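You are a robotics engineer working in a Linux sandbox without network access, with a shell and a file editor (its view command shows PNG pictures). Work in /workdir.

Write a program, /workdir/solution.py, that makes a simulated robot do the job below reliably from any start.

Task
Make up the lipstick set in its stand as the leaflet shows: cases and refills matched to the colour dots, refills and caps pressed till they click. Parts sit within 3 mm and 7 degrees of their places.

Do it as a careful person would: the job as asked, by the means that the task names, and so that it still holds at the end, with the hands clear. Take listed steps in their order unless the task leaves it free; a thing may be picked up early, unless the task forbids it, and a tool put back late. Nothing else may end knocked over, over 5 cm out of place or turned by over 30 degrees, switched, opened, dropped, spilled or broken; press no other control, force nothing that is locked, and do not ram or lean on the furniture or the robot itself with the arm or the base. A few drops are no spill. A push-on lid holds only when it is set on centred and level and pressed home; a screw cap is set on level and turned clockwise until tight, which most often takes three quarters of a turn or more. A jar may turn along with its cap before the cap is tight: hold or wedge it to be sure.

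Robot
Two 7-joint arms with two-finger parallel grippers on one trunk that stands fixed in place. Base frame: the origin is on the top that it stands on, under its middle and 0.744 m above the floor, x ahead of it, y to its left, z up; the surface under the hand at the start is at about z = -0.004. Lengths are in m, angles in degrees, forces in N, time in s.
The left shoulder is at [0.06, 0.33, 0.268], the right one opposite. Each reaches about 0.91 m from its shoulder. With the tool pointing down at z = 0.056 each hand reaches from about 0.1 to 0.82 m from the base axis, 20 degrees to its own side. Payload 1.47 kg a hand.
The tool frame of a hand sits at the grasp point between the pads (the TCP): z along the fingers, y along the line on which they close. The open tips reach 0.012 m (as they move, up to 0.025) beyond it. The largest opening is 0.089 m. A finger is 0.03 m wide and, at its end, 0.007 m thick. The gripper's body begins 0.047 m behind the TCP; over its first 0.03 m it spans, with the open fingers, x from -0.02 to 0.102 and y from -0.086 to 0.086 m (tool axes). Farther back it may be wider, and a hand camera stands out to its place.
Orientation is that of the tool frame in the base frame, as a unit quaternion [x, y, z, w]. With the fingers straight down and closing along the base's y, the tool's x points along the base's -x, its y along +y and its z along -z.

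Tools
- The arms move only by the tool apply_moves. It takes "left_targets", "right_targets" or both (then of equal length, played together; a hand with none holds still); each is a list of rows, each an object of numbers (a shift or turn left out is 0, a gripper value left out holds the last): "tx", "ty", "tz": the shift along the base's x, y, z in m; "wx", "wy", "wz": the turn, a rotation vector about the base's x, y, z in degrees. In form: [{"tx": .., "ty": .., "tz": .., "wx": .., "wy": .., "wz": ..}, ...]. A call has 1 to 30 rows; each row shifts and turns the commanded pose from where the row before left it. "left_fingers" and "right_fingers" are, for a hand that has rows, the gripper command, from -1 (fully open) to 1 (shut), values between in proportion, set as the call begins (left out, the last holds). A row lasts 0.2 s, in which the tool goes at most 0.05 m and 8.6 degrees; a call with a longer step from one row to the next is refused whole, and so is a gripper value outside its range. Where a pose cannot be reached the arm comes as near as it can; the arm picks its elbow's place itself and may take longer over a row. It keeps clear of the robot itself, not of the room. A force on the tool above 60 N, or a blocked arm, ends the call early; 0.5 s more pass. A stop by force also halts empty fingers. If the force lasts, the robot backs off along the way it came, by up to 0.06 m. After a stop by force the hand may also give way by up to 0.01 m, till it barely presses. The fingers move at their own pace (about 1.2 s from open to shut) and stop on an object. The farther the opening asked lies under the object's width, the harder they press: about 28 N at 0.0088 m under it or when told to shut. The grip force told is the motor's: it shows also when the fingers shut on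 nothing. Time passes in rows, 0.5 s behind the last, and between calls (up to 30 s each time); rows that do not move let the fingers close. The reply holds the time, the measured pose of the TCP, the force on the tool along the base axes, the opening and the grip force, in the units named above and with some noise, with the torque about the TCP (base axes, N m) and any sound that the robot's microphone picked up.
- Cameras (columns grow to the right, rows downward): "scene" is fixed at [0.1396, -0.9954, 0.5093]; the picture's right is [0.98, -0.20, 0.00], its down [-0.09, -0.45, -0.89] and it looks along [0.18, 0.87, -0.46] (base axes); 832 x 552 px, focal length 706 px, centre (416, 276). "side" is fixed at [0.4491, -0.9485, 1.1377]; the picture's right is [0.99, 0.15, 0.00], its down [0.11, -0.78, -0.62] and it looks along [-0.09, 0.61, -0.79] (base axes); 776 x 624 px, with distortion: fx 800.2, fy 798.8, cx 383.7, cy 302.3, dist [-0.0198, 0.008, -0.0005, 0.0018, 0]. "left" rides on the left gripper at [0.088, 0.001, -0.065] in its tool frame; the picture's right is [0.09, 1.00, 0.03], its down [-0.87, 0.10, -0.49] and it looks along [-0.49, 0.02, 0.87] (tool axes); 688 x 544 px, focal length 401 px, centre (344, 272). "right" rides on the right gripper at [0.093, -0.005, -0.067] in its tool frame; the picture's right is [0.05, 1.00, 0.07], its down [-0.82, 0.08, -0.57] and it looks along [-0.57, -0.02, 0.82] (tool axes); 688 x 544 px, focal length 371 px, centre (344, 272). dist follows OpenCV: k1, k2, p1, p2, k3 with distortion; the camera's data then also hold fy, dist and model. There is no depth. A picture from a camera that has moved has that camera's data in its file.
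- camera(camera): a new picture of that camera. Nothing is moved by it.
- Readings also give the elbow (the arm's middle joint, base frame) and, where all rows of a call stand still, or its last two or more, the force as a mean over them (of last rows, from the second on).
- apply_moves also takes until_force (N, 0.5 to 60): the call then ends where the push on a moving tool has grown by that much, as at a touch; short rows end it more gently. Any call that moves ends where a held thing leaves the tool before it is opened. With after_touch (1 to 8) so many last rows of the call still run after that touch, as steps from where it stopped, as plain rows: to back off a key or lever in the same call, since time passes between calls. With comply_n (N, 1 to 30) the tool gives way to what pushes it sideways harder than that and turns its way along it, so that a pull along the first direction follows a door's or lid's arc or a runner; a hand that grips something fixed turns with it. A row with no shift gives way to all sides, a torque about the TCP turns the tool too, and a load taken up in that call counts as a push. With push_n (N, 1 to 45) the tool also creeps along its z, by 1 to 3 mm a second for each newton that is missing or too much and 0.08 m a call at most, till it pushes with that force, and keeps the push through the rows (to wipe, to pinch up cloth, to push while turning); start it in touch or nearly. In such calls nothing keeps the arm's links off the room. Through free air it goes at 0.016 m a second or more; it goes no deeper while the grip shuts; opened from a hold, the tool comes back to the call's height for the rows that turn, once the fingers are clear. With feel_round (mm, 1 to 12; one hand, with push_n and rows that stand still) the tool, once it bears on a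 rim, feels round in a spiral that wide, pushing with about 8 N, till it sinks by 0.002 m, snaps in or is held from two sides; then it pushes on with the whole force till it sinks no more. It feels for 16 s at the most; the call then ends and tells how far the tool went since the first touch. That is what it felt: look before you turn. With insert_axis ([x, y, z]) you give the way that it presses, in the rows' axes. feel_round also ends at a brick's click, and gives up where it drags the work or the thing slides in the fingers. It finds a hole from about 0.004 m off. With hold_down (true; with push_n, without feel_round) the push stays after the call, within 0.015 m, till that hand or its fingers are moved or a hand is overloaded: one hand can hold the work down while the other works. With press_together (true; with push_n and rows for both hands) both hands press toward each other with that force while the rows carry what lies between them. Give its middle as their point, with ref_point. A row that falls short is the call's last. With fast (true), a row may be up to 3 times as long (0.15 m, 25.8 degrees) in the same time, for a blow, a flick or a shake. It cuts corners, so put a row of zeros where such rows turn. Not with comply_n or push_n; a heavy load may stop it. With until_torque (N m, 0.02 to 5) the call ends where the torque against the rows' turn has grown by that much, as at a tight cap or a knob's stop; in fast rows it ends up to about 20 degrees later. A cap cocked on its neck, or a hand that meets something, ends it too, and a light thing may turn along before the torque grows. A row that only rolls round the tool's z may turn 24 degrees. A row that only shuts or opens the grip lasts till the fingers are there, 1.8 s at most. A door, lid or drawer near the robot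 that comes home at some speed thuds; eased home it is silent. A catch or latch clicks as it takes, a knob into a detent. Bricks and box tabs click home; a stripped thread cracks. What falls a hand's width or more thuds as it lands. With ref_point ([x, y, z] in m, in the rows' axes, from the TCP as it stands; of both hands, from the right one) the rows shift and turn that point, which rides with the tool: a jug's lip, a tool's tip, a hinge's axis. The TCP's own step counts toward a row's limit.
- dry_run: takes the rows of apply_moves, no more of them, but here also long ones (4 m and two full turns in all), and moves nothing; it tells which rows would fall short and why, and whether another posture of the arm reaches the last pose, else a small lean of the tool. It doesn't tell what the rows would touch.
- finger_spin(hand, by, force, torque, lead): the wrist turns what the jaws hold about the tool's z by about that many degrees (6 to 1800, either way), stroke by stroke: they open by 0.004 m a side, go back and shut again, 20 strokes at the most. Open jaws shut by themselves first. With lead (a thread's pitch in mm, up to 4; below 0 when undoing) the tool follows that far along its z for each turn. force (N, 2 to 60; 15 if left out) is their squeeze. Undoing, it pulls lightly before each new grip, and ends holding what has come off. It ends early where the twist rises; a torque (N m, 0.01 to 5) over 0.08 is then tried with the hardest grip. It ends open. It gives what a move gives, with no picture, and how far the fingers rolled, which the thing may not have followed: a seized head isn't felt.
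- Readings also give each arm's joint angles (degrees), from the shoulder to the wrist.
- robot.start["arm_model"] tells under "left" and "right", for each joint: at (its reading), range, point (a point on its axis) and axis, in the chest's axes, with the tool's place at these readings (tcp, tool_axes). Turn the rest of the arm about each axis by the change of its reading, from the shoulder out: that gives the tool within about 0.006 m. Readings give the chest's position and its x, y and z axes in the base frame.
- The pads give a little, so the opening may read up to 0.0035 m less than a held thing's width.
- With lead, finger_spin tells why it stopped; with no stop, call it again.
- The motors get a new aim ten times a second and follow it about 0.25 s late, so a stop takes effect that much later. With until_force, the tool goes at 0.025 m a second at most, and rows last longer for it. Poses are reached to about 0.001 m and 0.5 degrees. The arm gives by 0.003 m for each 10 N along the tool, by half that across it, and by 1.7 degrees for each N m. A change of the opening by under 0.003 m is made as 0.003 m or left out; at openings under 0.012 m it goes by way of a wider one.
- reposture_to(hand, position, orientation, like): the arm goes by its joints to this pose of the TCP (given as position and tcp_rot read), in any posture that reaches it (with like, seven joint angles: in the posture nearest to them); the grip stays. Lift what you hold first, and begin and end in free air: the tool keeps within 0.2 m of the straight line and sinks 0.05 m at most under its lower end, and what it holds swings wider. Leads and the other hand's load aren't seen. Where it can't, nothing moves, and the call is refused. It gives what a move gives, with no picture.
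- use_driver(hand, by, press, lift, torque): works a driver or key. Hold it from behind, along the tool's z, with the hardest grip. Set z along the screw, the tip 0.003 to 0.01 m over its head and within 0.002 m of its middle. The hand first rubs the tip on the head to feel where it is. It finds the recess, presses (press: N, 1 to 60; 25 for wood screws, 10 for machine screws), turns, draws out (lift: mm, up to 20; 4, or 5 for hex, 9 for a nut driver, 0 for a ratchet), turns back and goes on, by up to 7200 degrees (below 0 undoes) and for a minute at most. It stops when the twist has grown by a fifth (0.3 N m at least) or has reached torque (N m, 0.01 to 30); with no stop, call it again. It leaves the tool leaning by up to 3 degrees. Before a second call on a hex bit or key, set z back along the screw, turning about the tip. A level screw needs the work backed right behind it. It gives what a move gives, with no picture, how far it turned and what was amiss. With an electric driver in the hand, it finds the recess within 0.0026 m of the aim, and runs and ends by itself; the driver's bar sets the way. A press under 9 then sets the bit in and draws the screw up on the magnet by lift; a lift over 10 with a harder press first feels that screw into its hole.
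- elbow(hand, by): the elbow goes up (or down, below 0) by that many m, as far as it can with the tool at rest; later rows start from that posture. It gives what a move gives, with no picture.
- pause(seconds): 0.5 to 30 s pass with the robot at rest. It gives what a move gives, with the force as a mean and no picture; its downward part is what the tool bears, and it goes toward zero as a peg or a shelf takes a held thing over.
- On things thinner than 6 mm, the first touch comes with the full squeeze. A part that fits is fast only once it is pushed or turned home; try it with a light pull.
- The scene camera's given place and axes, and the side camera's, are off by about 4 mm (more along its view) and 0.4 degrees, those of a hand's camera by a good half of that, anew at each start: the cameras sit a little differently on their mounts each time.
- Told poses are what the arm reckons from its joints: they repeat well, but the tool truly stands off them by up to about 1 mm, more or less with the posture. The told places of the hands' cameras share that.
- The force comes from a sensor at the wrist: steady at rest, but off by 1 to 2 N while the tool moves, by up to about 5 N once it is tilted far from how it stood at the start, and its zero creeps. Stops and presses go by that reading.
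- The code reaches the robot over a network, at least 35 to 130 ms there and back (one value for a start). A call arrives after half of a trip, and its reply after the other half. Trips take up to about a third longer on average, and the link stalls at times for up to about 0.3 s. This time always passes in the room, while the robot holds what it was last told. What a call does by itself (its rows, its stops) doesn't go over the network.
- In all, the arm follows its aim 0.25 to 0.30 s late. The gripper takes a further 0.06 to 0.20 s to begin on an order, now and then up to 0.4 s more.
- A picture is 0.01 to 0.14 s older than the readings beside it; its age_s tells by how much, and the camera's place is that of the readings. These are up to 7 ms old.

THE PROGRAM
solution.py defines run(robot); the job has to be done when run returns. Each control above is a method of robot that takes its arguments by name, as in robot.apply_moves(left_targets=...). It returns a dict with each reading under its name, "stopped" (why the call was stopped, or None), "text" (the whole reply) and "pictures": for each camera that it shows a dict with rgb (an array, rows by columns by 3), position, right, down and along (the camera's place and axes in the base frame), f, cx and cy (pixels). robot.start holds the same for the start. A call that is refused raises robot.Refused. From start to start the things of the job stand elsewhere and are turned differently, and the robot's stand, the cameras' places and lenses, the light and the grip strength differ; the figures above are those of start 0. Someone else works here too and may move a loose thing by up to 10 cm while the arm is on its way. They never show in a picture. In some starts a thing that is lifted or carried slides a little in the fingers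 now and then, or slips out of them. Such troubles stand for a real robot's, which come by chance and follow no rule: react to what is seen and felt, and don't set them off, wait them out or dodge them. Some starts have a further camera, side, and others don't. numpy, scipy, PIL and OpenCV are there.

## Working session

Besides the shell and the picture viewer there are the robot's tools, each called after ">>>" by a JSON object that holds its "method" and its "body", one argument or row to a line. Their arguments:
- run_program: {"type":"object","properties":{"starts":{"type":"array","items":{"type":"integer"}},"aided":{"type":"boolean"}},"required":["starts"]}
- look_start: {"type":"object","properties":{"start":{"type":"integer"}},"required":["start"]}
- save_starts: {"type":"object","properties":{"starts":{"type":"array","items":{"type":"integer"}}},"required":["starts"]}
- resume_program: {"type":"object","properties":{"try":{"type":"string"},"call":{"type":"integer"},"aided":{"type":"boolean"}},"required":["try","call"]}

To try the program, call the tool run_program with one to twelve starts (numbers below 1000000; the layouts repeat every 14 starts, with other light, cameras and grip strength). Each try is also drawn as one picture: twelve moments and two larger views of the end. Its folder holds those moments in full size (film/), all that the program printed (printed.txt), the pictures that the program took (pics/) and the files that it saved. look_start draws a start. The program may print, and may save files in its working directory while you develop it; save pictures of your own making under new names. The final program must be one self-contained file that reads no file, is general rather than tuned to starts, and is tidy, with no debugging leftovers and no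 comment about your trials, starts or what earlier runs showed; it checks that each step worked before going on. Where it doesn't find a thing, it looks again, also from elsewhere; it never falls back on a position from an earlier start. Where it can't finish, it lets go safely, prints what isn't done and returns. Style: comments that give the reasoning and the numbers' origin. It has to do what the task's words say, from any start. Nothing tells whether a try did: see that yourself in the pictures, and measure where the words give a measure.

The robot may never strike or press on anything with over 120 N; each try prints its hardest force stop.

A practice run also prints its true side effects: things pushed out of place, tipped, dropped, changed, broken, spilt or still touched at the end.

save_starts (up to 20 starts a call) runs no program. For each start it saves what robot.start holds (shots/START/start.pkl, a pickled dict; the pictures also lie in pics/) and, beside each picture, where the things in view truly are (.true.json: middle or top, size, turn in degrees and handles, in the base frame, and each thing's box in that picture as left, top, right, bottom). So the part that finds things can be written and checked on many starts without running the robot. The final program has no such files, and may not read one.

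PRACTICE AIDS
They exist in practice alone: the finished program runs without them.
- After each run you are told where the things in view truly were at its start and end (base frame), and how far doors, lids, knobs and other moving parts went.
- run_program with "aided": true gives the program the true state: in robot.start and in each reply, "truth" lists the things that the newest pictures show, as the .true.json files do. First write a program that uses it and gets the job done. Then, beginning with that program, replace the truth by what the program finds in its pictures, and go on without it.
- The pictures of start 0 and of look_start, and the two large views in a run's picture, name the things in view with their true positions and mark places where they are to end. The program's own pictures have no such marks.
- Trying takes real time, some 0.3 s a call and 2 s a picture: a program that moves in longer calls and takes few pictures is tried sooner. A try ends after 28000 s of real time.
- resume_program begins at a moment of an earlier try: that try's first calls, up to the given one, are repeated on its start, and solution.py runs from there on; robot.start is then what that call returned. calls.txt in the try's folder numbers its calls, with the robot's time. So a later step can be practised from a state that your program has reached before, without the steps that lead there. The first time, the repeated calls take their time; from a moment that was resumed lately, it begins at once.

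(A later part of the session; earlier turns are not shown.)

View /workdir/runs/046_start107/film.png

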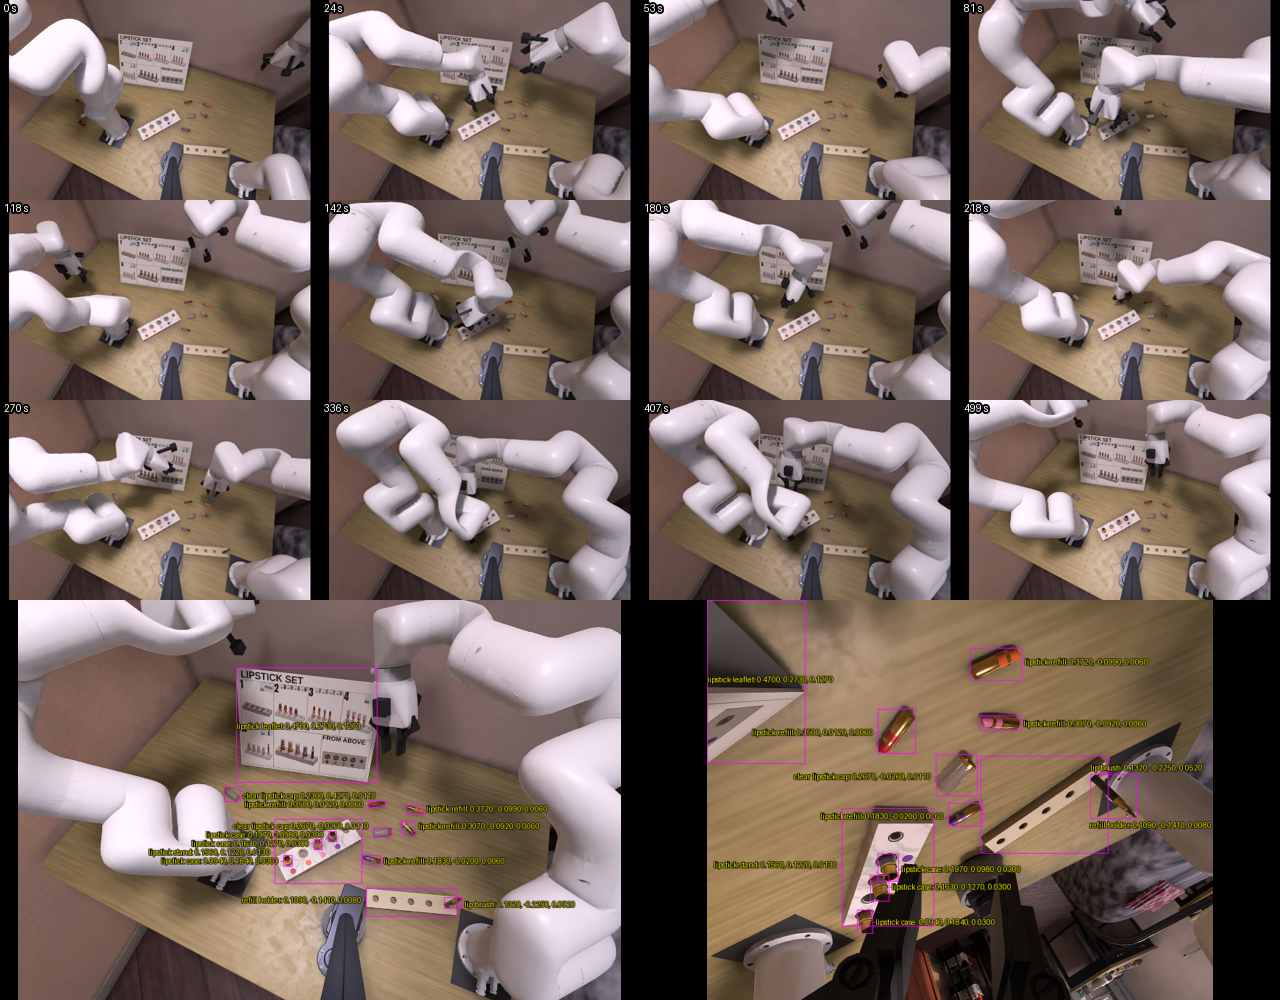

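```bash
cd /workdir && cat src/c_plan.py src/d_arm.py
```

```text
# --------------------------------------------------------------------------- planning

# About how far a turn of each joint by one radian moves the arm.
LEVERS = np.array([.5, .5, .35, .35, .2, .25, .08])
# The gaps to the table, walls, leaflet, things and the rest of the robot are kept apart,
# for the tool and for the links; last comes the arm's gap to itself. DOUBT is how wrong
# each may be (the links add the play of the elbow); ROOMY is wanted on top in transit.
DOUBT = np.array([.0005, .010, .004, .001, .002, .01, .015, .012, .01, .002, LINK_GUARD])
WALLS_AND_LEAFLET = [1, 2, 6, 7]
ROOMY = np.array([.070, .040, .030, .025, .030, .06, .030, .030, .03, .030, .012])


def plain(hand, q):
    """Whether a posture is fit to pause in: tool low and downward, wrist bent and well out.

    reposture_to only takes a posture near the one asked. With a straight wrist, or with
    the upper arm leaning far back, the nearest that it finds may be quite another.
    """
    p, R = tool_pose(hand, q)
    wrist = p - .2 * R[..., 2] - SHOULDER * MIRROR[hand]
    return ((p[..., 2] < .5) & (p[..., 0] > 0) & (R[..., 2, 2] < 0) & (length(wrist[..., :2]) > .15)
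            & (np.abs(q[..., 5]) > 15 * DEG) & (q[..., 1] > -52 * DEG))


@dataclass
class Way:
    """Straight tool moves from pose to pose, with the postures that they pass through."""
    cost: float
    poses: list
    postures: np.ndarray


class Space:
    """Where one arm can go with its fingers at one opening."""

    def __init__(self, room, hand, opening, avoid=NO_SPHERES, load=None, without=()):
        self.room, self.hand = room, hand
        self.tool = np.vstack([hand_spheres(opening), load.spheres() if load else NO_SPHERES])
        self.parts = np.vstack([FLANGES] + [part.spheres() for part in room.parts() if not any(
            length((part.foot - point)[:2]) < .004 for point in without)])
        other_foot = link_spheres(OTHER[hand], np.zeros(7), LINK_GUARD)[ARM_LINKS == 0]
        self.robot = np.vstack([MAST_SPHERES, FOOT_GUARDS, other_foot, avoid])

    def _gaps_of(self, spheres):
        room, centres = self.room, spheres[..., :3]
        local = room.table.to_local(centres)
        to_walls = (room.table.size / 2 - local)[..., :2]
        # Beyond the table's right edge is a bed, with its head and pillows toward the far wall.
        to_bed = np.maximum(room.table.size[1] + .07 - to_walls[..., 1], local[..., 2] - .7 * (1 - to_walls[..., 0]))
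        table, walls, easel, blocks = np.array(np.broadcast_arrays(
            local[..., 2], np.minimum(to_walls.min(-1) + WALL_GAP, to_bed) - room.caution,
            room.easel.distance(centres) - room.caution,
            np.min([block.distance(centres) for block in room.blocks()], 0, initial=FAR))) - spheres[..., 3]
        return np.stack([table, walls, easel, np.minimum(blocks, gaps_to(spheres, self.parts)),
                         gaps_to(spheres, self.robot)], -1).min(-2)

    def tool_gaps(self, p, R):
        return self._gaps_of(placed(self.tool, p, R)) - DOUBT[:5]

    def gaps(self, q):
        """The eleven gaps for each of the postures q; all are positive where it is free."""
        tool, links = placed(self.tool, *tool_pose(self.hand, q)), link_spheres(self.hand, q)
        own = np.min([(length(a[:, :, None, :3] - b[:, None, :, :3]) - a[:, :, None, 3] - b[:, None, :, 3]).min((1, 2))
                      for a, b in ((tool[:, self.tool[:, 3] > .005], links[:, ARM_LINKS < 6]),
                                   (links[:, ARM_LINKS > 4], links[:, ARM_LINKS < 3]))], 0)
        return np.c_[self._gaps_of(tool), self._gaps_of(links[:, ARM_LINKS > 0]), own] - DOUBT

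    def ways(self, q_now, options, each=6):
        """Up to so many ways to run through each of the options (cost, poses), roughly the best first."""
        ranked = []
        for cost, poses in options:
            points = np.vstack([np.linspace(a[0], b[0], 7) for a, b in zip(poses, poses[1:] + poses[-1:])])
            gaps = self.tool_gaps(points, poses[-1][1]).min(0)
            if gaps.min() > 0:
                # A gap that shrinks to nothing weighs as much as a metre of travel.
                cost += np.exp(-gaps[1:] / [.015, .008, .003, .008]).sum()
                q = postures(self.hand, *poses[-1])
                # Stops, a straight elbow or wrist, leaning back and twisting make moves unsure.
                poor = (np.exp(-joint_room(q) / (8 * DEG)) + np.exp((35 * DEG - q[:, 3]) / (10 * DEG))
                        + np.exp(-np.abs(q[:, 5]) / (15 * DEG)) + 2 * np.maximum(-50 * DEG - q[:, 1], 0)
                        + .08 * q[:, 2] ** 2 + .04 * q[:, 4] ** 2)
                ranked += [(c, poses, posture) for c, posture in
                           zip(cost + poor + .4 * length((q - q_now) * LEVERS), q)]
        ranked.sort(key=lambda entry: entry[0])
        tries = Counter()
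        for first in range(0, len(ranked), 250):
            batch = ranked[first:first + 250]
            gaps = self.gaps(np.array([entry[2] for entry in batch]))[:, 5:]
            costs = np.array([entry[0] for entry in batch]) + np.exp(-np.maximum(gaps, 0) / .015).sum(1)
            for i in np.argsort(costs):
                _, poses, q = batch[i]
                if gaps[i].min() > 0 and tries[id(poses)] < each:
                    tries[id(poses)] += 1
                    path = self.follow(q, poses[-2::-1])
                    if path is not None:
                        yield Way(costs[i], poses, path[::-1])

    def follow(self, q, poses):
        """The postures on straight moves from q through the poses, or None if they aren't free."""
        path = q[None]
        for pose in poses:
            line = follow_line(self.hand, path[-1], *pose)
            if line is None or self.gaps(line[1:]).min() < 0:
                return None
            path = np.vstack([path, line])
        return path

    def route(self, start, goal):
        """Postures to pass on straight joint moves; two random trees grow till they meet."""
        ends = np.array([start, goal])
        end_gaps = self.gaps(ends)
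        if end_gaps[1].min() < 0:
            raise Setback(f'something is in the way of the {self.hand} arm')

        def free(a, b):
            q = np.linspace(a, b, int(np.abs(b - a) @ LEVERS / .02) + 2)
            # Where an end is tight, the gap only has to widen with the distance from it.
            away = np.maximum(length((q - ends[:, None]) * LEVERS) - .04, 0)[..., None]
            need = np.minimum(share * ROOMY, (np.minimum(end_gaps * .7, end_gaps - .001)[:, None]
                                              + .25 * share * away).min(0))
            return all((self.gaps(q[i::4]) >= need[i::4]).all() for i in range(min(4, len(q))))

        for share, draws in ((1, 150), (.5, 400), (.2, 1000)):
            path = [start, goal] if free(start, goal) else None
            trees = [[[start]], [[goal]]]
            for draw in range(draws):
                if path:
                    break
                aim = np.clip(start + RANDOM.random() * (goal - start) + RANDOM.normal(size=7)
                              * RANDOM.uniform(.1, .4 + min(draw / 60, 1.5)), *(JOINT_RANGE + [.08, -.08]).T)
                mine, theirs = trees[draw % 2], trees[1 - draw % 2]
                branch = min(mine, key=lambda b: length((b[-1] - aim) * LEVERS))
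                q = branch[-1] + (aim - branch[-1]) * min(1, .25 / length((aim - branch[-1]) * LEVERS))
                if plain(self.hand, q) and free(branch[-1], q):
                    mine.append(branch + [q])
                    facing = min(theirs, key=lambda b: length((b[-1] - q) * LEVERS))
                    if free(q, facing[-1]):
                        path = (mine[-1] + facing[::-1])[::-1 if draw % 2 else 1]
            if path:
                short, i = [], 0
                while i < len(path) - 1:
                    i = next(j for j in range(len(path) - 1, i, -1) if j == i + 1 or free(path[i], path[j]))
                    short.append(path[i])
                return short
        raise Setback(f'no free route for the {self.hand} arm')


# --------------------------------------------------------------------------- the arms

TOUCH = 4.                          # N; twice the force reading's error on the move
OUT_OF_BOUNDS = 'no clear posture'  # dry_run's words for a pose that cannot be had in any way


class Slipped(Setback):
    """The fingers no longer hold their part."""

    def __init__(self, arm):
        super().__init__(f'the {arm.load.kind.name} slipped out of the {arm.hand} hand')
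        self.arm, self.part = arm, arm.carried


class Stopped(Setback):
    """A move ended early where no touch was expected."""


class Refused(Setback):
    """The robot would not make a move; nothing has moved."""


class Arm:
    """One arm: its readings and its moves. Both arms share one dict of readings."""

    def __init__(self, robot, hand, readings, room):
        self.robot, self.hand, self.readings, self.room = robot, hand, readings, room
        self.other = None
        self.load = None                    # the part in the fingers, in the tool frame
        self.clicked = False                # whether a catch was heard to take since this was cleared
        shot = readings['pictures'][hand]   # the camera's pose and its error, in the tool frame too
        self.camera_place = (shot['position'] - self.p) @ self.R
        self.camera_axes = np.array([shot['right'], shot['down'], shot['along']]) @ self.R
        self.camera_error = find_camera_error(Picture(shot), self.p, self.R, self.opening)
        self.camera_white = np.zeros(2)     # shared with its pictures, and set once the stand is seen

    def _reading(self, name):
        return np.asarray(self.readings[f'{self.hand}_{name}'], float)

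    q = property(lambda self: self._reading('joint angles') * DEG)
    p = property(lambda self: self._reading('position'))
    R = property(lambda self: Rotation.from_quat(self._reading('tcp_rot')).as_matrix())
    force = property(lambda self: self._reading('contact_force'))
    opening = property(lambda self: float(self._reading('grip_width')))
    carried = property(lambda self: self.load.moved(self.p, self.R))

    def spheres(self, q=None, guard=LINK_GUARD):
        """The arm as it stands, or all that it fills in the given postures."""
        tool = np.vstack([hand_spheres(self.opening), self.load.spheres() if self.load else NO_SPHERES])
        pose = (self.p, self.R) if q is None else tool_pose(self.hand, q)
        return np.concatenate([link_spheres(self.hand, self.q if q is None else q, guard),
                               placed(tool, *pose)], -2).reshape(-1, 4)

    def call(self, control, **arguments):
        """Run a control of the robot and tell whether it ended at a touch that was asked for."""
        try:
            self.readings.update(getattr(self.robot, control)(**arguments))
        except self.robot.Refused as refusal:
            raise Refused(f'{control} was refused: {refusal}') from refusal
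        self.clicked |= bool(re.search('heard:.*(snap|click)', self.readings['text']))
        for arm in (self, self.other):
            gone = re.search(f'{arm.hand} hand.*left the tool', self.readings['stopped'] or '')
            if arm.load and (gone or arm.opening < .4 * arm.load.width):
                slip, arm.load = Slipped(arm), None
                raise slip
        if self.readings['stopped'] and 'until_force' not in arguments:
            self.room.caution += .01 * (control == 'reposture_to')
            raise Stopped(f'the {self.hand} arm met something: {self.readings["stopped"]}')
        return bool(self.readings['stopped'])

    def rows(self, shift, swing=(0, 0, 0), step=.025):
        """Equal rows for a straight move; a call takes 30, each of 8.6 degrees at most."""
        count = int(np.clip(np.ceil(max(length(shift) / step, length(swing) / (6 * DEG))), 1, 27))
        row = np.r_[shift, np.divide(swing, DEG)] / count
        return [dict(zip(('tx', 'ty', 'tz', 'wx', 'wy', 'wz'), row.tolist()))] * count

    def play(self, rows, **options):
        return self.call('apply_moves', **{f'{self.hand}_targets': rows}, **options)

    def shift(self, shift, swing=(0, 0, 0), step=.025, **options):
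        return self.play(self.rows(shift, swing, step), **options)

    def move(self, p, R, step=.025, **options):
        return self.shift(p - self.p, rotation_between(self.R, R), step, **options)

    def dry_run(self, p, R):
        rows = self.rows(p - self.p, rotation_between(self.R, R))
        return self.robot.dry_run(**{f'{self.hand}_targets': rows})['text']

    def approach(self, p, R):
        """A straight move that ends at any touch; tells whether it arrived.

        It halts halfway, so that the rest can make up for the joints' friction.
        """
        halfway = p + min(.02, length(self.p - p) / 2) * unit(self.p - p)
        return not (self.move(halfway, R, step=.005, until_force=TOUCH + 1)
                    or self.move(p, R, step=.003, until_force=TOUCH))

    def touch_down(self, lowest):
        """Go straight down till the tool bears on something, at most to this height."""
        self.shift((lowest - self.p[2]) * Z, step=.002, until_force=TOUCH)
        self.unload()

    @contextmanager
    def reaching(self, out=Z):
        """Whatever happens on a reach into a tight place, the tool comes straight out again."""
        def back_out():
            way = (entry - self.p) @ out
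            if way > .003:
                self.shift(way * out, step=.012)

        entry = self.p
        try:
            yield
        finally:
            try:
                back_out()
            finally:
                back_out()      # a slip cuts the first move short

    def unload(self):
        """Rise till the tool no longer presses down."""
        if self.force[2] > 2:
            self.shift((self.force[2] - 1) * give(self.hand, self.q)[2] * Z)

    def set_opening(self, opening):
        if abs(opening - self.opening) > .002:
            command = float(np.clip(1 - 2 * opening / FULL_OPENING, -1, 1))
            self.play([{}, {}], **{f'{self.hand}_fingers': command})

    def grip(self, part):
        """Shut the fingers on a part; the opening tells whether it is between them."""
        opening = self.opening
        self.set_opening(0)
        if abs(self.opening - part.width) > .003:
            self.set_opening(opening)
            raise Setback(f'the fingers missed the {part.kind.name}')
        held = part.seen_from(self.p, self.R)
        axis = unit(held.axis * [1, 0, 1])
        self.load = replace(held, foot=held.middle * [1, 0, 1] - axis * held.height / 2, axis=axis)

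    def release(self, opening):
        self.load = None
        self.set_opening(opening)

    def swing_to(self, q):
        """A straight joint move, halved as often as it takes. Tells whether the arm took this posture."""
        line = np.linspace(self.q, q, 9)
        points, facings = tool_pose(self.hand, line)
        # reposture_to lets the tool stray by 0.2 m and sink by 0.05 m; half of that is used.
        if (length(points - np.linspace(points[0], points[-1], 9)).max() > .1
                or points[[0, -1], 2].min() - points[:, 2].min() > .025):
            return self.swing_to(line[4]) and self.swing_to(q)
        try:
            self.call('reposture_to', hand=self.hand, position=points[-1].tolist(), like=(q / DEG).tolist(),
                      orientation=Rotation.from_matrix(facings[-1]).as_quat().tolist())
        except Refused:
            if np.abs(q - self.q).max() > 12 * DEG:
                return self.swing_to(line[4]) and self.swing_to(q)
            self.move(points[-1], facings[-1])
        return length(link_spheres(self.hand, q) - link_spheres(self.hand, self.q)).max() < .04

    def travel(self, goal):
        """Go to a posture by a free route; plan anew where the arm has left it."""
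        for _ in range(4):
            space = Space(self.room, self.hand, self.opening, self.other.spheres(), self.load)
            if all(self.swing_to(q) for q in space.route(self.q, goal)):
                return
        raise Setback(f'the {self.hand} arm does not take the posture asked')

    def give_way(self, spheres, gap=.025):
        """Draw back, by the least move, till the arm is well clear of these spheres."""
        def distance(posture=None):
            return gaps_to(self.spheres(posture)[(ARM_LINKS < 2).sum():], spheres).min()

        if distance() > gap:
            return
        space = Space(self.room, self.hand, self.opening, self.other.spheres(), self.load)
        q = self.q + RANDOM.normal(size=(6000, 7)) * RANDOM.uniform(.1, 1, (6000, 1)) * [1, .7, .4, .7, .4, .5, .3]
        q = q[(joint_room(q) > 5 * DEG) & plain(self.hand, q) & (tool_pose(self.hand, q)[0][:, 2] > .15)]
        q = q[np.argsort(length((q - self.q) * LEVERS) + .1 * q[:, 2] ** 2)]
        for share in (1, .5, .1):
            need = share * ROOMY
            need[WALLS_AND_LEAFLET] = .03
            for batch in np.array_split(q, 20):
                for posture in batch[(space.gaps(batch) > need).all(1)]:
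                    if distance(posture) > share * (3 * gap + LINK_GUARD) - LINK_GUARD:
                        self.travel(posture)
                        return

    def enter(self, ways, keep_free=NO_SPHERES, other_stays=False):
        """Go to the beginning of the first of these ways that the robot can take, and give that way."""
        failed, barred, trouble = [], set(), Setback(f'no free pose for the {self.hand} arm')
        for way in ways:
            if id(way.poses) in barred or any(length((way.postures[0] - q) * LEVERS) < .15 for q in failed):
                continue
            # Near its own body the robot is warier than the model. Once it has said no, it is asked beforehand.
            if barred and OUT_OF_BOUNDS in self.dry_run(*way.poses[-1]):
                barred.add(id(way.poses))
                continue
            try:
                if not other_stays:
                    self.other.give_way(np.vstack([keep_free, self.spheres(np.vstack([
                        .3 * self.q + .7 * way.postures[0], way.postures[[0, -1]]]))]))
                    if gaps_to(self.spheres(way.postures, guard=0), self.other.spheres()).min() < 0:
                        raise Setback(f'the {self.other.hand} arm cannot make room')
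                self.travel(way.postures[0])
                if len(way.poses) == 1 or 'fall short' not in (verdict := self.dry_run(*way.poses[-1])):
                    return way
                if OUT_OF_BOUNDS in verdict and not barred:
                    barred.add(id(way.poses))
                    continue
            except Slipped:
                raise
            except Setback as setback:
                trouble = setback
            failed.append(way.postures[0])
            if len(failed) == 4:
                break
        raise trouble
```

```bash
cd /workdir && ./sl 046_start107 44 78 190; echo ......; ./sl 046_start107 158 206 190
```

```text
44 l fin=0.17 -> [147.8 217. 142.2] F [0.1, 0.3, 0.1] w 0.0363 
45 repos l -> [ 41.7 204.1 95.4] F [0.1, 0.0, 0.0] w 0.0363 
47 camera left take
48 repos l -> [ 44.5 189.8 163.8] F [-0.2, 0.2, 0.1] w 0.0363 
49 camera left take
50 repos l -> [ 41.7 204.1 94.7] F [0.1, 0.1, 0.0] w 0.0363 
51 dry ['left_targets'] left hand would fall short: row 3 (row 3: the arm would meet the robot's body; short by 0.012 m and 0.0 degrees; no clear posture reaches the last pose from here; it 
[44-51] take case [0.0567 0.2561 0.0198] EXC 3s
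51 Setback: no free pose for the left arm.
52 repos l -> [ 93. 200.1 163.6] F [0.0, 0.3, 0.4] w 0.0363 
53 camera left gather
54 repos l -> [ 18.2 184.7 155.4] F [-0.1, 0.5, 0.1] w 0.0363 
55 camera left gather
[52-55] gather case [[0.122, 0.61, 0.7, 0.68], [0.142, 0.483, 0.44, -0.26], [0.018, 0.52, 1.06, 0.22], [0.056, 0.255, 0.55, -0.2]] 4s
56 repos l -> [ 42.4 205.4 94.4] F [-0.4, 0.1, 0.0] w 0.0363 
57 dry ['left_targets'] left hand would fall short: row 3 (row 3: the arm would meet the robot's body; short by 0.012 m and 0.0 degrees; no clear posture reaches the last pose from here; it 
59 repos l -> [ 55.8 202.9 94.7] F [0.1, 0.4, 0.1] w 0.0363 
61 camera left take
62 repos l -> [ 45.5 189.9 163.3] F [0.2, 0.3, 0.5] w 0.0363 
63 camera left take
64 repos l -> [ 55.9 203.1 95. ] F [0.0, 0.2, 0.1] w 0.0363 
66 l [ 0.9 1.8 -0.3] -> [ 56.7 204.9 94.1] F [-0.1, 0.2, 0.1] w 0.0363 
67 l [ 0.1 22.4 -38.4] for=5 -> [ 56.4 227.2 55.8] F [0.1, 0.0, 0.0] w 0.0363 
68 l [ 0.4 10.2 -17.4] for=4 -> [ 57.2 238.2 38.2] F [0.0, 0.1, 0.2] w 0.0363 
69 l fin=1 -> [ 57.2 238.2 38.2] F [0.0, 0.1, 0.3] w 0.0208 
70 l [ 0. -32.5 56.3] -> [ 57.5 205.1 94.9] F [0.0, 0.4, 0.0] w 0.0208 
[56-70] take case [0.0568 0.2568 0.0198] left 7s
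70 Setback: no free pose for the left arm.
70 Setback: no free pose for the left arm.
70 Setback: no free pose for the left arm.
71 repos r -> [545.8 -33.8 322.1] F [0.3, 0.1, 0.3] w 0.0887 
72 repos l -> [182.8 198.6 181.7] F [0.0, 0.4, 0.2] w 0.0208 
73 repos l -> [300.6 131.7 103.6] F [0.0, 0.3, -0.2] w 0.0208 
75 l [ -0.4 -0.2 -45.4] for=5 -> [300. 132. 58.9] F [-0.1, 0.1, -0.1] w 0.0208 
76 l [ 0. -0.6 -20.7] for=4 -> [300.2 130.7 38.2] F [0.0, 0.2, 1.5] w 0.0208 
77 l fin=0.26 -> [299.7 131.2 37.6] F [0.0, 0.2, 0.2] w 0.0329 
78 l [ 0. 0. 66.] -> [299.7 131.1 102.6] F [0.1, 0.1, 0.0] w 0.0329 
[71-78] put_down left None 0s
......
158 l fin=0.31 -> [ 93.6 183.7 55.4] F [0.1, 0.2, 0.1] w 0.0307 
159 l [ 0. 0. 64.8] -> [ 94.2 184.4 120.5] F [0.1, 0.4, 0.1] w 0.0307 
[146-159] insert left None 1s
160 l fin=0.17 -> [ 94.1 184.3 120.3] F [0.0, 0.4, 0.1] w 0.0369 
161 l fin=0.35 -> [ 94.1 184.3 120.3] F [0.1, 0.3, 0.0] w 0.0288 
162 l fin=0.17 -> [ 94.1 184.3 120.2] F [0.1, 0.4, -0.1] w 0.0369 
163 l fin=0.35 -> [ 94.1 184.3 120.2] F [0.0, 0.4, 0.0] w 0.0288 
164 repos r -> [254.6 198.7 209.7] F [-0.6, 0.2, -0.4] w 0.0304 
165 repos r -> [321.9 154.8 194.3] F [-0.5, 0.3, -0.3] w 0.0304 
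166 repos l -> [293.7 310.7 192.3] F [-0.3, 0.4, -0.1] w 0.0288 
167 repos l -> [172.3 573.2 164.8] F [-0.3, -0.1, -0.1] w 0.0288 
168 camera left take
[160-168] take case [0.1236 0.6111 0.0198] EXC 68s
168 Setback: there is no room to grasp the case.
169 repos l -> [136.1 613.9 177.3] F [-0.4, 0.3, 0.0] w 0.0288 
170 camera left gather
171 repos l -> [ 62. 567.8 158.7] F [-0.5, 0.3, -0.1] w 0.0288 
172 camera left gather
[169-172] gather case [[0.123, 0.612, 0.73, 0.75]] 5s
173 l fin=0.17 -> [ 62.2 567.7 158.7] F [-0.3, 0.3, -0.1] w 0.0369 
174 repos l -> [122.6 612. 110.8] F [-0.2, 0.5, 0.0] w 0.0369 
176 camera left take
177 l [-0.1 -0.4 -0.1] -> [122.9 611.9 110.8] F [-0.2, 0.4, 0.0] w 0.0369 
178 l [ -0.3 -0.2 -45.1] for=5 -> [122.6 611. 65.1] F [-0.3, 0.4, -0.1] w 0.0369 
179 l [ -0.1 0.6 -19.4] for=4 -> [122.3 612. 46. ] F [-0.2, 0.6, -0.2] w 0.0369 
180 l fin=1 -> [122.3 612.2 46. ] F [-0.3, 0.4, -0.2] w 0.0208 
181 l [ 0. 0. 64.8] -> [122.6 612. 108.1] F [-0.3, 0.5, 0.0] w 0.0 ['stopped in row 6 (left hand): the held thing left the tool; the commanded pose is now the measured one']
[173-181] take case [0.1225 0.6116 0.0198] EXC 3s
181 Setback: the case slipped out of the left hand.
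182 repos l -> [331.2 682.9 196.3] F [-0.1, 0.6, -0.2] w 0.0 
183 repos l -> [440.1 491.2 303.7] F [-0.5, 0.0, -0.4] w 0.0 
184 repos l -> [339.5 465.7 229.4] F [0.0, 0.5, -0.2] w 0.0 
185 repos l -> [195.9 561.7 241.4] F [-0.3, 0.4, 0.1] w 0.0 
186 camera left gather
187 repos l -> [159.8 626.7 171.9] F [0.0, 0.7, 0.3] w 0.0 
188 camera left gather
189 repos l -> [195.8 600.4 158.8] F [0.0, 0.2, 0.0] w 0.0 
190 camera left gather
[182-190] gather case [[0.122, 0.611, 0.78, 0.84]] 9s
191 l fin=0.17 -> [195.9 600.5 158.8] F [-0.1, 0.1, 0.0] w 0.0369 
192 repos l -> [122. 610.3 110.9] F [-0.3, 0.4, -0.1] w 0.0369 
194 camera left take
195 l [-0.2 1.2 -0.2] -> [121.6 611.6 110.9] F [0.0, 0.4, -0.3] w 0.0369 
196 l [ 0.1 -0.1 -45.2] for=5 -> [121.7 612. 65. ] F [0.1, 0.3, -0.1] w 0.0369 
197 l [ 0.1 -0.5 -19.3] for=4 -> [122.2 610.7 45.8] F [0.0, 0.2, -0.2] w 0.0369 
198 l fin=1 -> [122. 611.5 45.9] F [-0.2, 0.5, -0.2] w 0.0205 
199 l [ 0. 0. 65.] -> [121.2 611.2 110.7] F [-0.4, 0.2, -0.6] w 0.0205 
[191-199] take case [0.1218 0.6115 0.0198] left 3s
200 repos r -> [405.3 19.4 218.2] F [-0.2, 0.7, 0.6] w 0.0304 
201 repos l -> [503.2 575.7 394.8] F [-0.3, 0.2, -0.4] w 0.0205 
202 REFUSED reposture_to left [ 90. -46. -55. 119. 146. -36. 99.] it found no way there; nothing moved
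202 REFUSED reposture_to left [ 55. -42. -49. 130. 105. -15. 62.] it found no way there; nothing moved
202 repos l -> [540.8 522.1 412.8] F [-0.6, 0.0, -1.0] w 0.0205 
203 rp left [ 55. -42. -49. 130. 105. -15. 62.] [ 0. 0. 0. -0. -1. -1. 0.] stopped (left hand): the held thing left the tool; the commanded pose is now the measured one
203 repos l -> [560. 442.4 400.2] F [-0.3, 0.3, -0.6] w 0.0 ['heard: thud', 'stopped (left hand): the held thing left the tool; the commanded pose is now the measured one']
[200-203] insert left EXC 1s
203 Setback: the case slipped out of the left hand.
203 The job is given up: the case slipped out of the left hand.
203 Not done: case in place 2, refill in place 1, refill in place 2, refill in place 3, refill in place 4, cap in place 1, cap in place 2, cap in place 3, cap in place 4, brush in place 5.
203 end cpu 180 calls 203
```

```bash
cd /workdir && cat src/h_grasps.py src/g_eyes.py
```

```text
# --------------------------------------------------------------------------- tool poses

WORK_AREA = np.array([.28, 0, 0])   # between the arms, where both reach well
LIFT = .065     # a straight lift this long clears everything on the table but the brush


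def upright(part):
    return abs(part.axis[2]) > .7


def by_head(load):
    """Whether a part's foot points out of the fingers, so that it can be put in from above."""
    return load.axis[2] < -.8


def grasps(part, lean, height, across=None, skew=0.):
    """Options to take a loose part at this height over its foot.

    The tool leans in the plane of its pads. 'across' is where on the fingertips' edge the
    part is taken, from the middle toward the lower corner. A lying part may be taken
    askew: the shutting fingers swing it into line.
    """
    tips = part.at(height)
    if upright(part):
        yaws = np.arange(0, 360, 15) * DEG
        # So near the lower corner that this dips by 2.5 mm only and will clear the stand.
        usual = PAD_HALF_WIDTH - .0025 / max(np.sin(abs(lean)), .0025 / PAD_HALF_WIDTH)
    else:
        yaws = np.arctan2(part.axis[1], part.axis[0]) + skew + np.array([0, np.pi])
        # The tips reach well past the axis, but stay 3 mm over the table.
        tips = tips - Z * min(part.width / 2 - .003, .006)
        usual = PAD_HALF_WIDTH * (lean != 0)
    across = (usual if across is None else across) * (-1 if lean < 0 else 1)
    options = []
    slope = swing_onto(Z, part.axis if part.axis[2] > .7 else Z)
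    for R in slope @ turn(2, yaws) @ TOOL_DOWN @ turn(1, lean):
        p = tips + R @ [across, 0, -tip_reach(part.width)]
        back = slope @ Z if part.kind is BRUSH else -R[:, 2]
        options.append(((abs(lean) + 2 * abs(skew)) / (25 * DEG), [(p + LIFT * back, R), (p, R)]))
    return options


def ready_grasps(part):
    """Grasps from which a part can go straight in, or straight to the other hand."""
    if part.axis[2] > .7:
        return [option for lean in np.array([0, 15, -15, 30, -30]) * DEG
                for option in grasps(part, lean, part.kind.hold * part.scale)]
    return grasps(part, 0, .013 * upright(part))


def makeshift_grasps(part):
    """Grasps good enough to get a part out of a tight place."""
    leans = np.array([0, 10, 20, 30, 45, 60, -10, -20, -30]) * DEG
    if upright(part):
        return [option for lean in leans for across in (None, -.008)
                for option in grasps(part, lean, part.kind.hold * part.scale, across)]
    return [(cost + abs(share - .5), poses) for lean in leans for skew in np.array([0, 15, -15, 30, -30]) * DEG
            for share in ((.2, .5, .8) if lean else (0, .5, 1))
            for cost, poses in grasps(part, lean, share * part.firm, skew=skew)]


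def pose_for(load, foot, axis, across):
    """The tool pose that brings a held part there, with the fingers closing along 'across'."""
    R = frame(axis, across) @ frame(load.axis, Y).T
    return foot - R @ load.foot, R


def from_above(pose, height=LIFT):
    return [(pose[0] + height * Z, pose[1]), pose]


def held_by_head(part, hold=None):
    """A part in the tool frame, lined up with the fingers, whose tips end at this height over its foot."""
    return replace(part, foot=Z * (tip_reach(part.width) + (hold or part.kind.hold * part.scale)), axis=-Z)


def insertions(stand, load, socket):
    """Options to put a held part in; best with the camera over the dots, where nothing hides them."""
    foot, height = stand.home(load.kind, socket).foot, max(LIFT, load.height - .005)
    return [(.25 * (1 + np.sin(yaw)) + .5 * (abs(np.sin(yaw)) < .45),
             from_above(pose_for(load, foot, Z, -heading(stand.yaw + yaw + 90 * DEG)), height))
            for yaw in np.arange(0, 360, 15) * DEG]


def with_detour(options, shift):
    """The same options, after a dip to a point that is so far from their end."""
    aside = shift * [1, 1, 0]
    return [(cost, [(at, R) for at in (over, over + aside, p + shift, over + aside, over, p)])
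            for cost, ((over, R), (p, _)) in options]


def open_spots(room, spots, near):
    """The spots with their costs, the best first: on bare table and not far from a point."""
    costs = 25 * np.maximum(.08 - room.openness(spots), 0) + 3 * length((spots - near)[:, :2])
    return [(costs[i], spots[i]) for i in np.argsort(costs)]


def offerings(room, load, hand):
    """Options to hold a part out between the arms, its head toward the other hand."""
    spots = open_spots(room, grid(np.arange(.2, .42, .05), np.arange(-.16, .2, .07), [room.level]), WORK_AREA)
    options, stances = [], grid((.11, .16, .24), (70, 90, 110), (25, 45, 60))
    for (cost, spot), (z, bearing, rise) in itertools.product(spots[:5] + spots[5::6], stances):
        axis = MIRROR[OTHER[hand]] * (turn(2, -bearing * DEG) @ turn(1, -rise * DEG) @ X)
        for across in (np.cross(Z, axis), np.cross(axis, Z)):
            p, R = pose_for(load, spot + z * Z, axis, across)
            # Best with both tools pointing downward alike, and low, where a part has not far to fall.
            if R[2, 2] < .05:
                options.append((cost + 2 * abs(R[2, 2] + axis[2]) + 8 * z, [(p, R)]))
    return options


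def receptions(part, giver_R):
    """Options to take a part by its head; best across the fingers that hold it, so each pair lines it up one way."""
    options = []
    for angle in np.array([90, -90, 60, -60, 120, -120, 0, 180]) * DEG:
        across = Rotation.from_rotvec(angle * part.axis).apply(giver_R[:, 1])
        p, R = pose_for(held_by_head(part), part.foot, part.axis, across)
        options.append((2 * np.cos(angle) ** 2, [(p + (part.height - part.kind.hold + .02) * part.axis, R), (p, R)]))
    return options


def at_rest(part, level):
    """The part standing or lying squarely on the table, below where it is."""
    axis = Z * np.sign(part.axis[2]) if upright(part) else unit(part.axis * [1, 1, 0])
    middle = np.r_[part.middle[:2], level + (part.height if upright(part) else part.width) / 2]
    return replace(part, foot=middle - axis * part.height / 2, axis=axis)


def resting_places(room, load, p, R):
    """Options to put a held part down in the open near p, with the tool leaning as in R."""
    part = at_rest(load.moved(p, R), room.level)
    spots = grid(np.arange(.2, .45, .025), np.arange(-.4, .41, .025), [part.middle[2]])
    return [(cost, from_above((spot - spin @ R @ load.middle, spin @ R)))
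            for cost, spot in open_spots(room, spots, (2 * WORK_AREA + part.middle) / 3)[:30:2]
            for spin in turn(2, np.arange(0, 360, 45) * DEG)]


def strokes(room, part):
    """Options to roll a lying part into the open under the edge of the shut fingertips.

    The part goes half as far as the tips, so these have to start that far behind its top.
    The poses are 10 mm over it, and the rest of the way down is felt.
    """
    sides = np.cross([Z, -Z], part.axis)
    side = sides[np.argmax(room.openness(part.middle + .02 * sides, but=part))]
    top, options = part.at(.45 * part.firm) + (part.width / 2 + tip_reach(0) + .01) * Z, []
    for roll, across in itertools.product((.02, .012, .007, .004, .002), (part.axis, -part.axis)):
        start, R = top + (PAD_HALF_WIDTH - .002 - roll) * side, frame(-Z, across)
        options.append((-200 * roll, from_above((start, R)) + [(start + 2 * roll * side, R)]))
    return options


# --------------------------------------------------------------------------- looking

class Eyes:
    """Takes pictures with the hand cameras and keeps the room up to date with them."""

    def __init__(self, robot, arms, room):
        self.robot, self.arms, self.room = robot, arms, room

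    def carried(self):
        return [arm.carried for arm in self.arms if arm.load]

    def masked(self, picture):
        picture.hide_spheres(np.vstack([MAST_SPHERES, FLANGES]))
        for arm in self.arms:
            tool = hand_spheres(arm.opening)
            picture.hide_spheres(link_spheres(arm.hand, arm.q))
            picture.hide_spheres(placed(tool[tool[:, 3] > .005], arm.p, arm.R))
            for side in (1, -1):
                pad = arm.p + pad_corners(arm.opening) * [1, side, 1] @ arm.R.T
                picture.hide(pad, length(pad - picture.origin).min())
        if self.room.easel:
            picture.hide(self.room.easel.corners(low=.1), self.room.easel.distance(picture.origin))
        return picture

    def picture(self, arm):
        shot = self.robot.camera(camera=arm.hand)['pictures'][arm.hand]
        return self.masked(Picture(shot, arm.R @ arm.camera_error, arm.camera_white))

    def find_room(self):
        pictures = [self.masked(Picture(self.robot.start['pictures'][name])) for name in ('scene',) + HANDS]
        self.room.easel = find_easel(pictures)
        for picture in pictures:
            picture.hide(self.room.easel.corners(.02))
        self.room.table = find_table(pictures, self.room.easel)

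    def views(self, arm, point, distance, slants, bearings=range(0, 360, 45), other_stays=False):
        """Ways to aim a camera at a point, with nothing of the robot or the leaflet between."""
        options = []
        for slant, bearing, roll in grid(slants, bearings, range(0, 360, 45)) * DEG:
            if slant or not bearing:
                toward = -np.cos(slant) * Z + np.sin(slant) * heading(bearing)
                R = frame(toward, heading(roll + bearing + .01)) @ arm.camera_axes
                R = frame(R[:, 2], R[:, 1])
                p = point - distance * toward - R @ arm.camera_place
                options.append((1 + R[2, 2] + .7 * slant + .1 * RANDOM.random(), [(p, R)]))
        space = Space(self.room, arm.hand, arm.opening, arm.other.spheres() if other_stays else NO_SPHERES, arm.load)
        for way in space.ways(arm.q, options):
            (p, R), = way.poses
            camera = p + R @ arm.camera_place
            sight = beads(point + .03 * unit(camera - point), camera, .012)
            robot = np.vstack([space.robot, link_spheres(arm.hand, way.postures[0], LINK_GUARD)])
            if (gaps_to(sight, robot).min() > -LINK_GUARD and gaps_to(sight, MAST_SPHERES).min() > 0
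                    and self.room.easel.distance(sight[:, :3]).min() > 0
                    and space.gaps(way.postures)[:, WALLS_AND_LEAFLET].min() > .02):
                yield way

    def picture_from(self, arm, ways, **options):
        try:
            arm.enter(ways, **options)
        except Slipped:
            raise
        except Setback:
            return None
        return self.picture(arm)

    def look_at(self, point, distance, slants=(0, 25), arms=None):
        """A picture of a point from about that distance, by whichever camera gets there best, if any."""
        choices = [(arm, list(itertools.islice(self.views(arm, point, distance, slants), 60)))
                   for arm in arms or self.arms]
        arm, ways = min(choices, key=lambda choice: choice[1][0].cost if choice[1] else np.inf)
        picture = self.picture_from(arm, ways, keep_free=beads(point, point + distance * Z, distance / 3))
        return picture and picture.without(self.carried())

    def survey(self, around, count=16, slants=(0, 25)):
        """Pictures of ever more of the table, working outward from a point."""
        room, step = self.room, .02
        xs, ys = np.arange(-.04, .8, step), np.arange(-.9, .9, step)
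        cells = grid(xs, ys, [room.level + .01]).reshape(len(xs), len(ys), 3)
        reach = np.min([length((cells - SHOULDER * m)[..., :2]) for m in MIRROR.values()], 0)
        unseen = ((room.table.inset(cells) > .03) & (room.easel.inset(cells) < .01) & (reach > .06) & (reach < .7)
                  & (length(cells) > .06)) / (1 + (length(cells - around) / .4) ** 2)
        fresh = np.ones(unseen.shape)
        for _ in range(count):
            gain = ndimage.gaussian_filter(unseen, .1 / step, mode='constant') * fresh * (unseen > 0)
            aim = cells[np.unravel_index(np.argmax(gain), gain.shape)]
            fresh[length(cells - aim) < .06] *= .1
            # From 0.34 m a pixel is about 1 mm, and the fingers stay over the brush.
            picture = self.look_at(aim, .34, slants)
            if picture:
                steep = unit(picture.origin - cells)[..., 2] > np.cos(42 * DEG)
                seen = ndimage.binary_erosion(picture.shows(cells), border_value=1)
                unseen[seen & steep] *= .12
                yield picture

    def find_whole(self, face, picture, pictures):
        """A block, if the picture shows it. One that shows only in part gets pictures of its own."""
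        room = self.room
        for _ in range(3):
            block = picture and face.find(picture, room.level, room.scale, room.seated * (face is STAND_FACE))
            if not block or room.stand and room.stand.inset(block.foot) > -.015:
                return None
            if face.agreement(picture, block)[1] > .75:
                return block
            if picture := self.look_at(block.foot, .34):
                pictures.append(picture)
        return None

    def find_blocks(self, around):
        """Search for the stand and the holder, whichever is not known, and give the pictures taken."""
        room, pictures, tried = self.room, [], 0
        for picture in self.survey(around):
            pictures.append(picture)
            if not room.stand:
                room.stand = self.find_whole(STAND_FACE, picture, pictures)
                if room.stand and room.colours is None:
                    pictures += self.measure_stand(pictures[-1])
            while room.stand and not room.holder and tried < len(pictures):
                room.holder, tried = self.find_whole(HOLDER_FACE, pictures[tried], pictures), tried + 1
            if room.stand and (room.holder or len(pictures) > 14):
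                for block in filter(None, (room.stand, room.holder)):
                    block.foot[2] = room.level
                return pictures
        raise Setback('the stand is nowhere to be seen')

    def measure_stand(self, first):
        """Close looks from both hands tell the stand's size from its distance, and the colours."""
        room = self.room
        views = [[self.look_at(room.stand.to_world([x, 0, STAND_SIZE[2]]), .2, arms=[arm]) for x in (-.06, .06)]
                 for arm in self.arms]
        pictures = [picture for pair in views for picture in pair if picture]
        room.stand = STAND_FACE.fit(pictures + [first], room.stand, doubt=.008, free_scale=True)
        room.stand = STAND_FACE.fit(pictures or [first], room.stand, free_scale=len(pictures) > 1)
        room.scale, room.table.foot[2] = room.stand.scale, room.stand.foot[2]
        for arm in self.arms:
            own = [picture for picture in pictures + [first] if picture.white is arm.camera_white]
            if own:
                arm.camera_white[:] = stand_white(own, room.stand)
        room.colours = dot_colours(pictures + [first], room.stand)
        return pictures

    def check_blocks(self, picture):
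        """Follow small shifts of the stand and the holder; forget one that is gone from its place."""
        room = self.room
        for name, face, seated in (('stand', STAND_FACE, room.seated), ('holder', HOLDER_FACE, ())):
            block = getattr(room, name)
            if not block or unit(picture.origin - block.foot)[2] < .6:
                continue
            there, in_view = face.agreement(picture, block, seated)
            if in_view > .3 and there < .6:
                block = face.fit([picture], block)
                found = face.agreement(picture, block, seated)[0] > .65 and abs(block.foot[2] - room.level) < .012
                block.foot[2] = room.level
                if not found:
                    setattr(room, name, None)
                    self.find_blocks(block.foot)
                    raise Setback(f'the {name} has been moved')
                if in_view > .6:
                    setattr(room, name, block)

    def stand_in(self, picture):
        """The stand just as this picture has it, or None if too little of it shows."""
        room = self.room
        picture = picture.without(room.parts() + self.carried())
        stand = STAND_FACE.fit([picture], room.stand, doubt=.002)
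        there, in_view = STAND_FACE.agreement(picture, stand)
        return stand if there > .6 and in_view > .2 and abs(stand.foot[2] - room.level) < .005 else None

    def locate_stand(self, picture):
        self.check_blocks(picture)
        stand = self.stand_in(picture)
        if not stand:
            self.scan(self.look_at(self.room.stand.foot, .3))
            raise Setback('the stand could not be made out from over its socket')
        self.room.stand = replace(stand, foot=np.r_[stand.foot[:2], self.room.level])
        return stand

    def take_aim(self, arm, socket):
        """Measure a held part against the stand below it, and give the stand as this hand sees it.

        The hand's own camera cannot tell how far off the part is, so the other looks across.
        Both see the stand, which takes the errors of the cameras' places out.
        """
        bearings = np.arctan2(arm.R[1, 1], arm.R[0, 1]) / DEG + np.array([0, 25, -25, 50, -50])
        views = self.views(arm.other, arm.carried.foot - .02 * Z, .25, (45, 60), np.r_[bearings, bearings + 180],
                           other_stays=True)
        across = self.picture_from(arm.other, views, other_stays=True)
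        pictures = [self.picture(arm)]
        stand = self.locate_stand(pictures[0])
        if across and (same := self.stand_in(across)):
            across.origin += stand.over_socket(socket) - same.over_socket(socket)
            pictures.append(across)
        arm.load = fit_held(pictures, arm.load, arm.p, arm.R)
        return stand

    def case_at_home(self, arm, socket):
        """Whether a case's colour gives way to its gold at the height where it should, within 3 mm."""
        picture = self.picture(arm)
        case = (self.stand_in(picture) or self.room.stand).home(CASE, socket)
        lifts = np.arange(-.002, .016, .0005)
        below, above = np.array([[complex(*side_tints(picture, case, edge + low, edge + high).sum(0))
                                  for edge in CASE.zones[0][0] + lifts]
                                 for low, high in ((-.003, -.0005), (.0005, .002))])
        steps = np.angle(above * below.conj())
        # The colour nearest to gold is orange, some 25 degrees of hue from it.
        return steps.max() > 12 * DEG and lifts[steps.argmax()] < .0032

    def scan(self, picture, witness=None):
        """Bring the room up to date with a picture, and give the loose parts that it shows well."""
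        if not picture:
            return []
        self.check_blocks(picture)
        return Surfaces(picture, self.room).update(witness and Surfaces(witness, self.room))

    def confirm(self, part, slants=(25, 40)):
        """Look at a part, from a second side if need be, and forget it if it isn't there."""
        # On the slant a standing cap looks just like a lying one; from above it doesn't.
        witness = None if part.sure else self.look_at(part.middle, .26, (0, 15))
        for arms in (None, self.arms[:1], self.arms[1:]):
            if part not in self.room.loose or part in self.scan(self.look_at(part.middle, .26, slants, arms), witness):
                return
        self.room.loose = [other for other in self.room.loose if other is not part]

    def gather(self, kind, count, around):
        """Look till just so many loose parts of a kind are known, and their colours; give them."""
        def known():
            return sorted((part for part in self.room.loose if part.kind is kind), key=lambda part: part.odd)

        def is_doubtful(part):
            # Seen from less than 36 degrees off its axis, a case looks too much like the table.
            colourless = kind in (CASE, REFILL) and all(slant < 36 * DEG for slant, _ in part.tints)
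            return part not in checked and (len(known()) > count or not part.sure or colourless)

        pictures, checked = itertools.chain(self.survey(around), self.survey(around, 8, (30, 42))), []
        while True:
            if len(known()) < count and (picture := next(pictures, None)):
                self.scan(picture)
            elif len(checked) < 12 and (doubtful := list(filter(is_doubtful, known()))):
                checked.append(doubtful[-1])
                self.confirm(doubtful[-1], (42, 52))
            else:
                return known()
```

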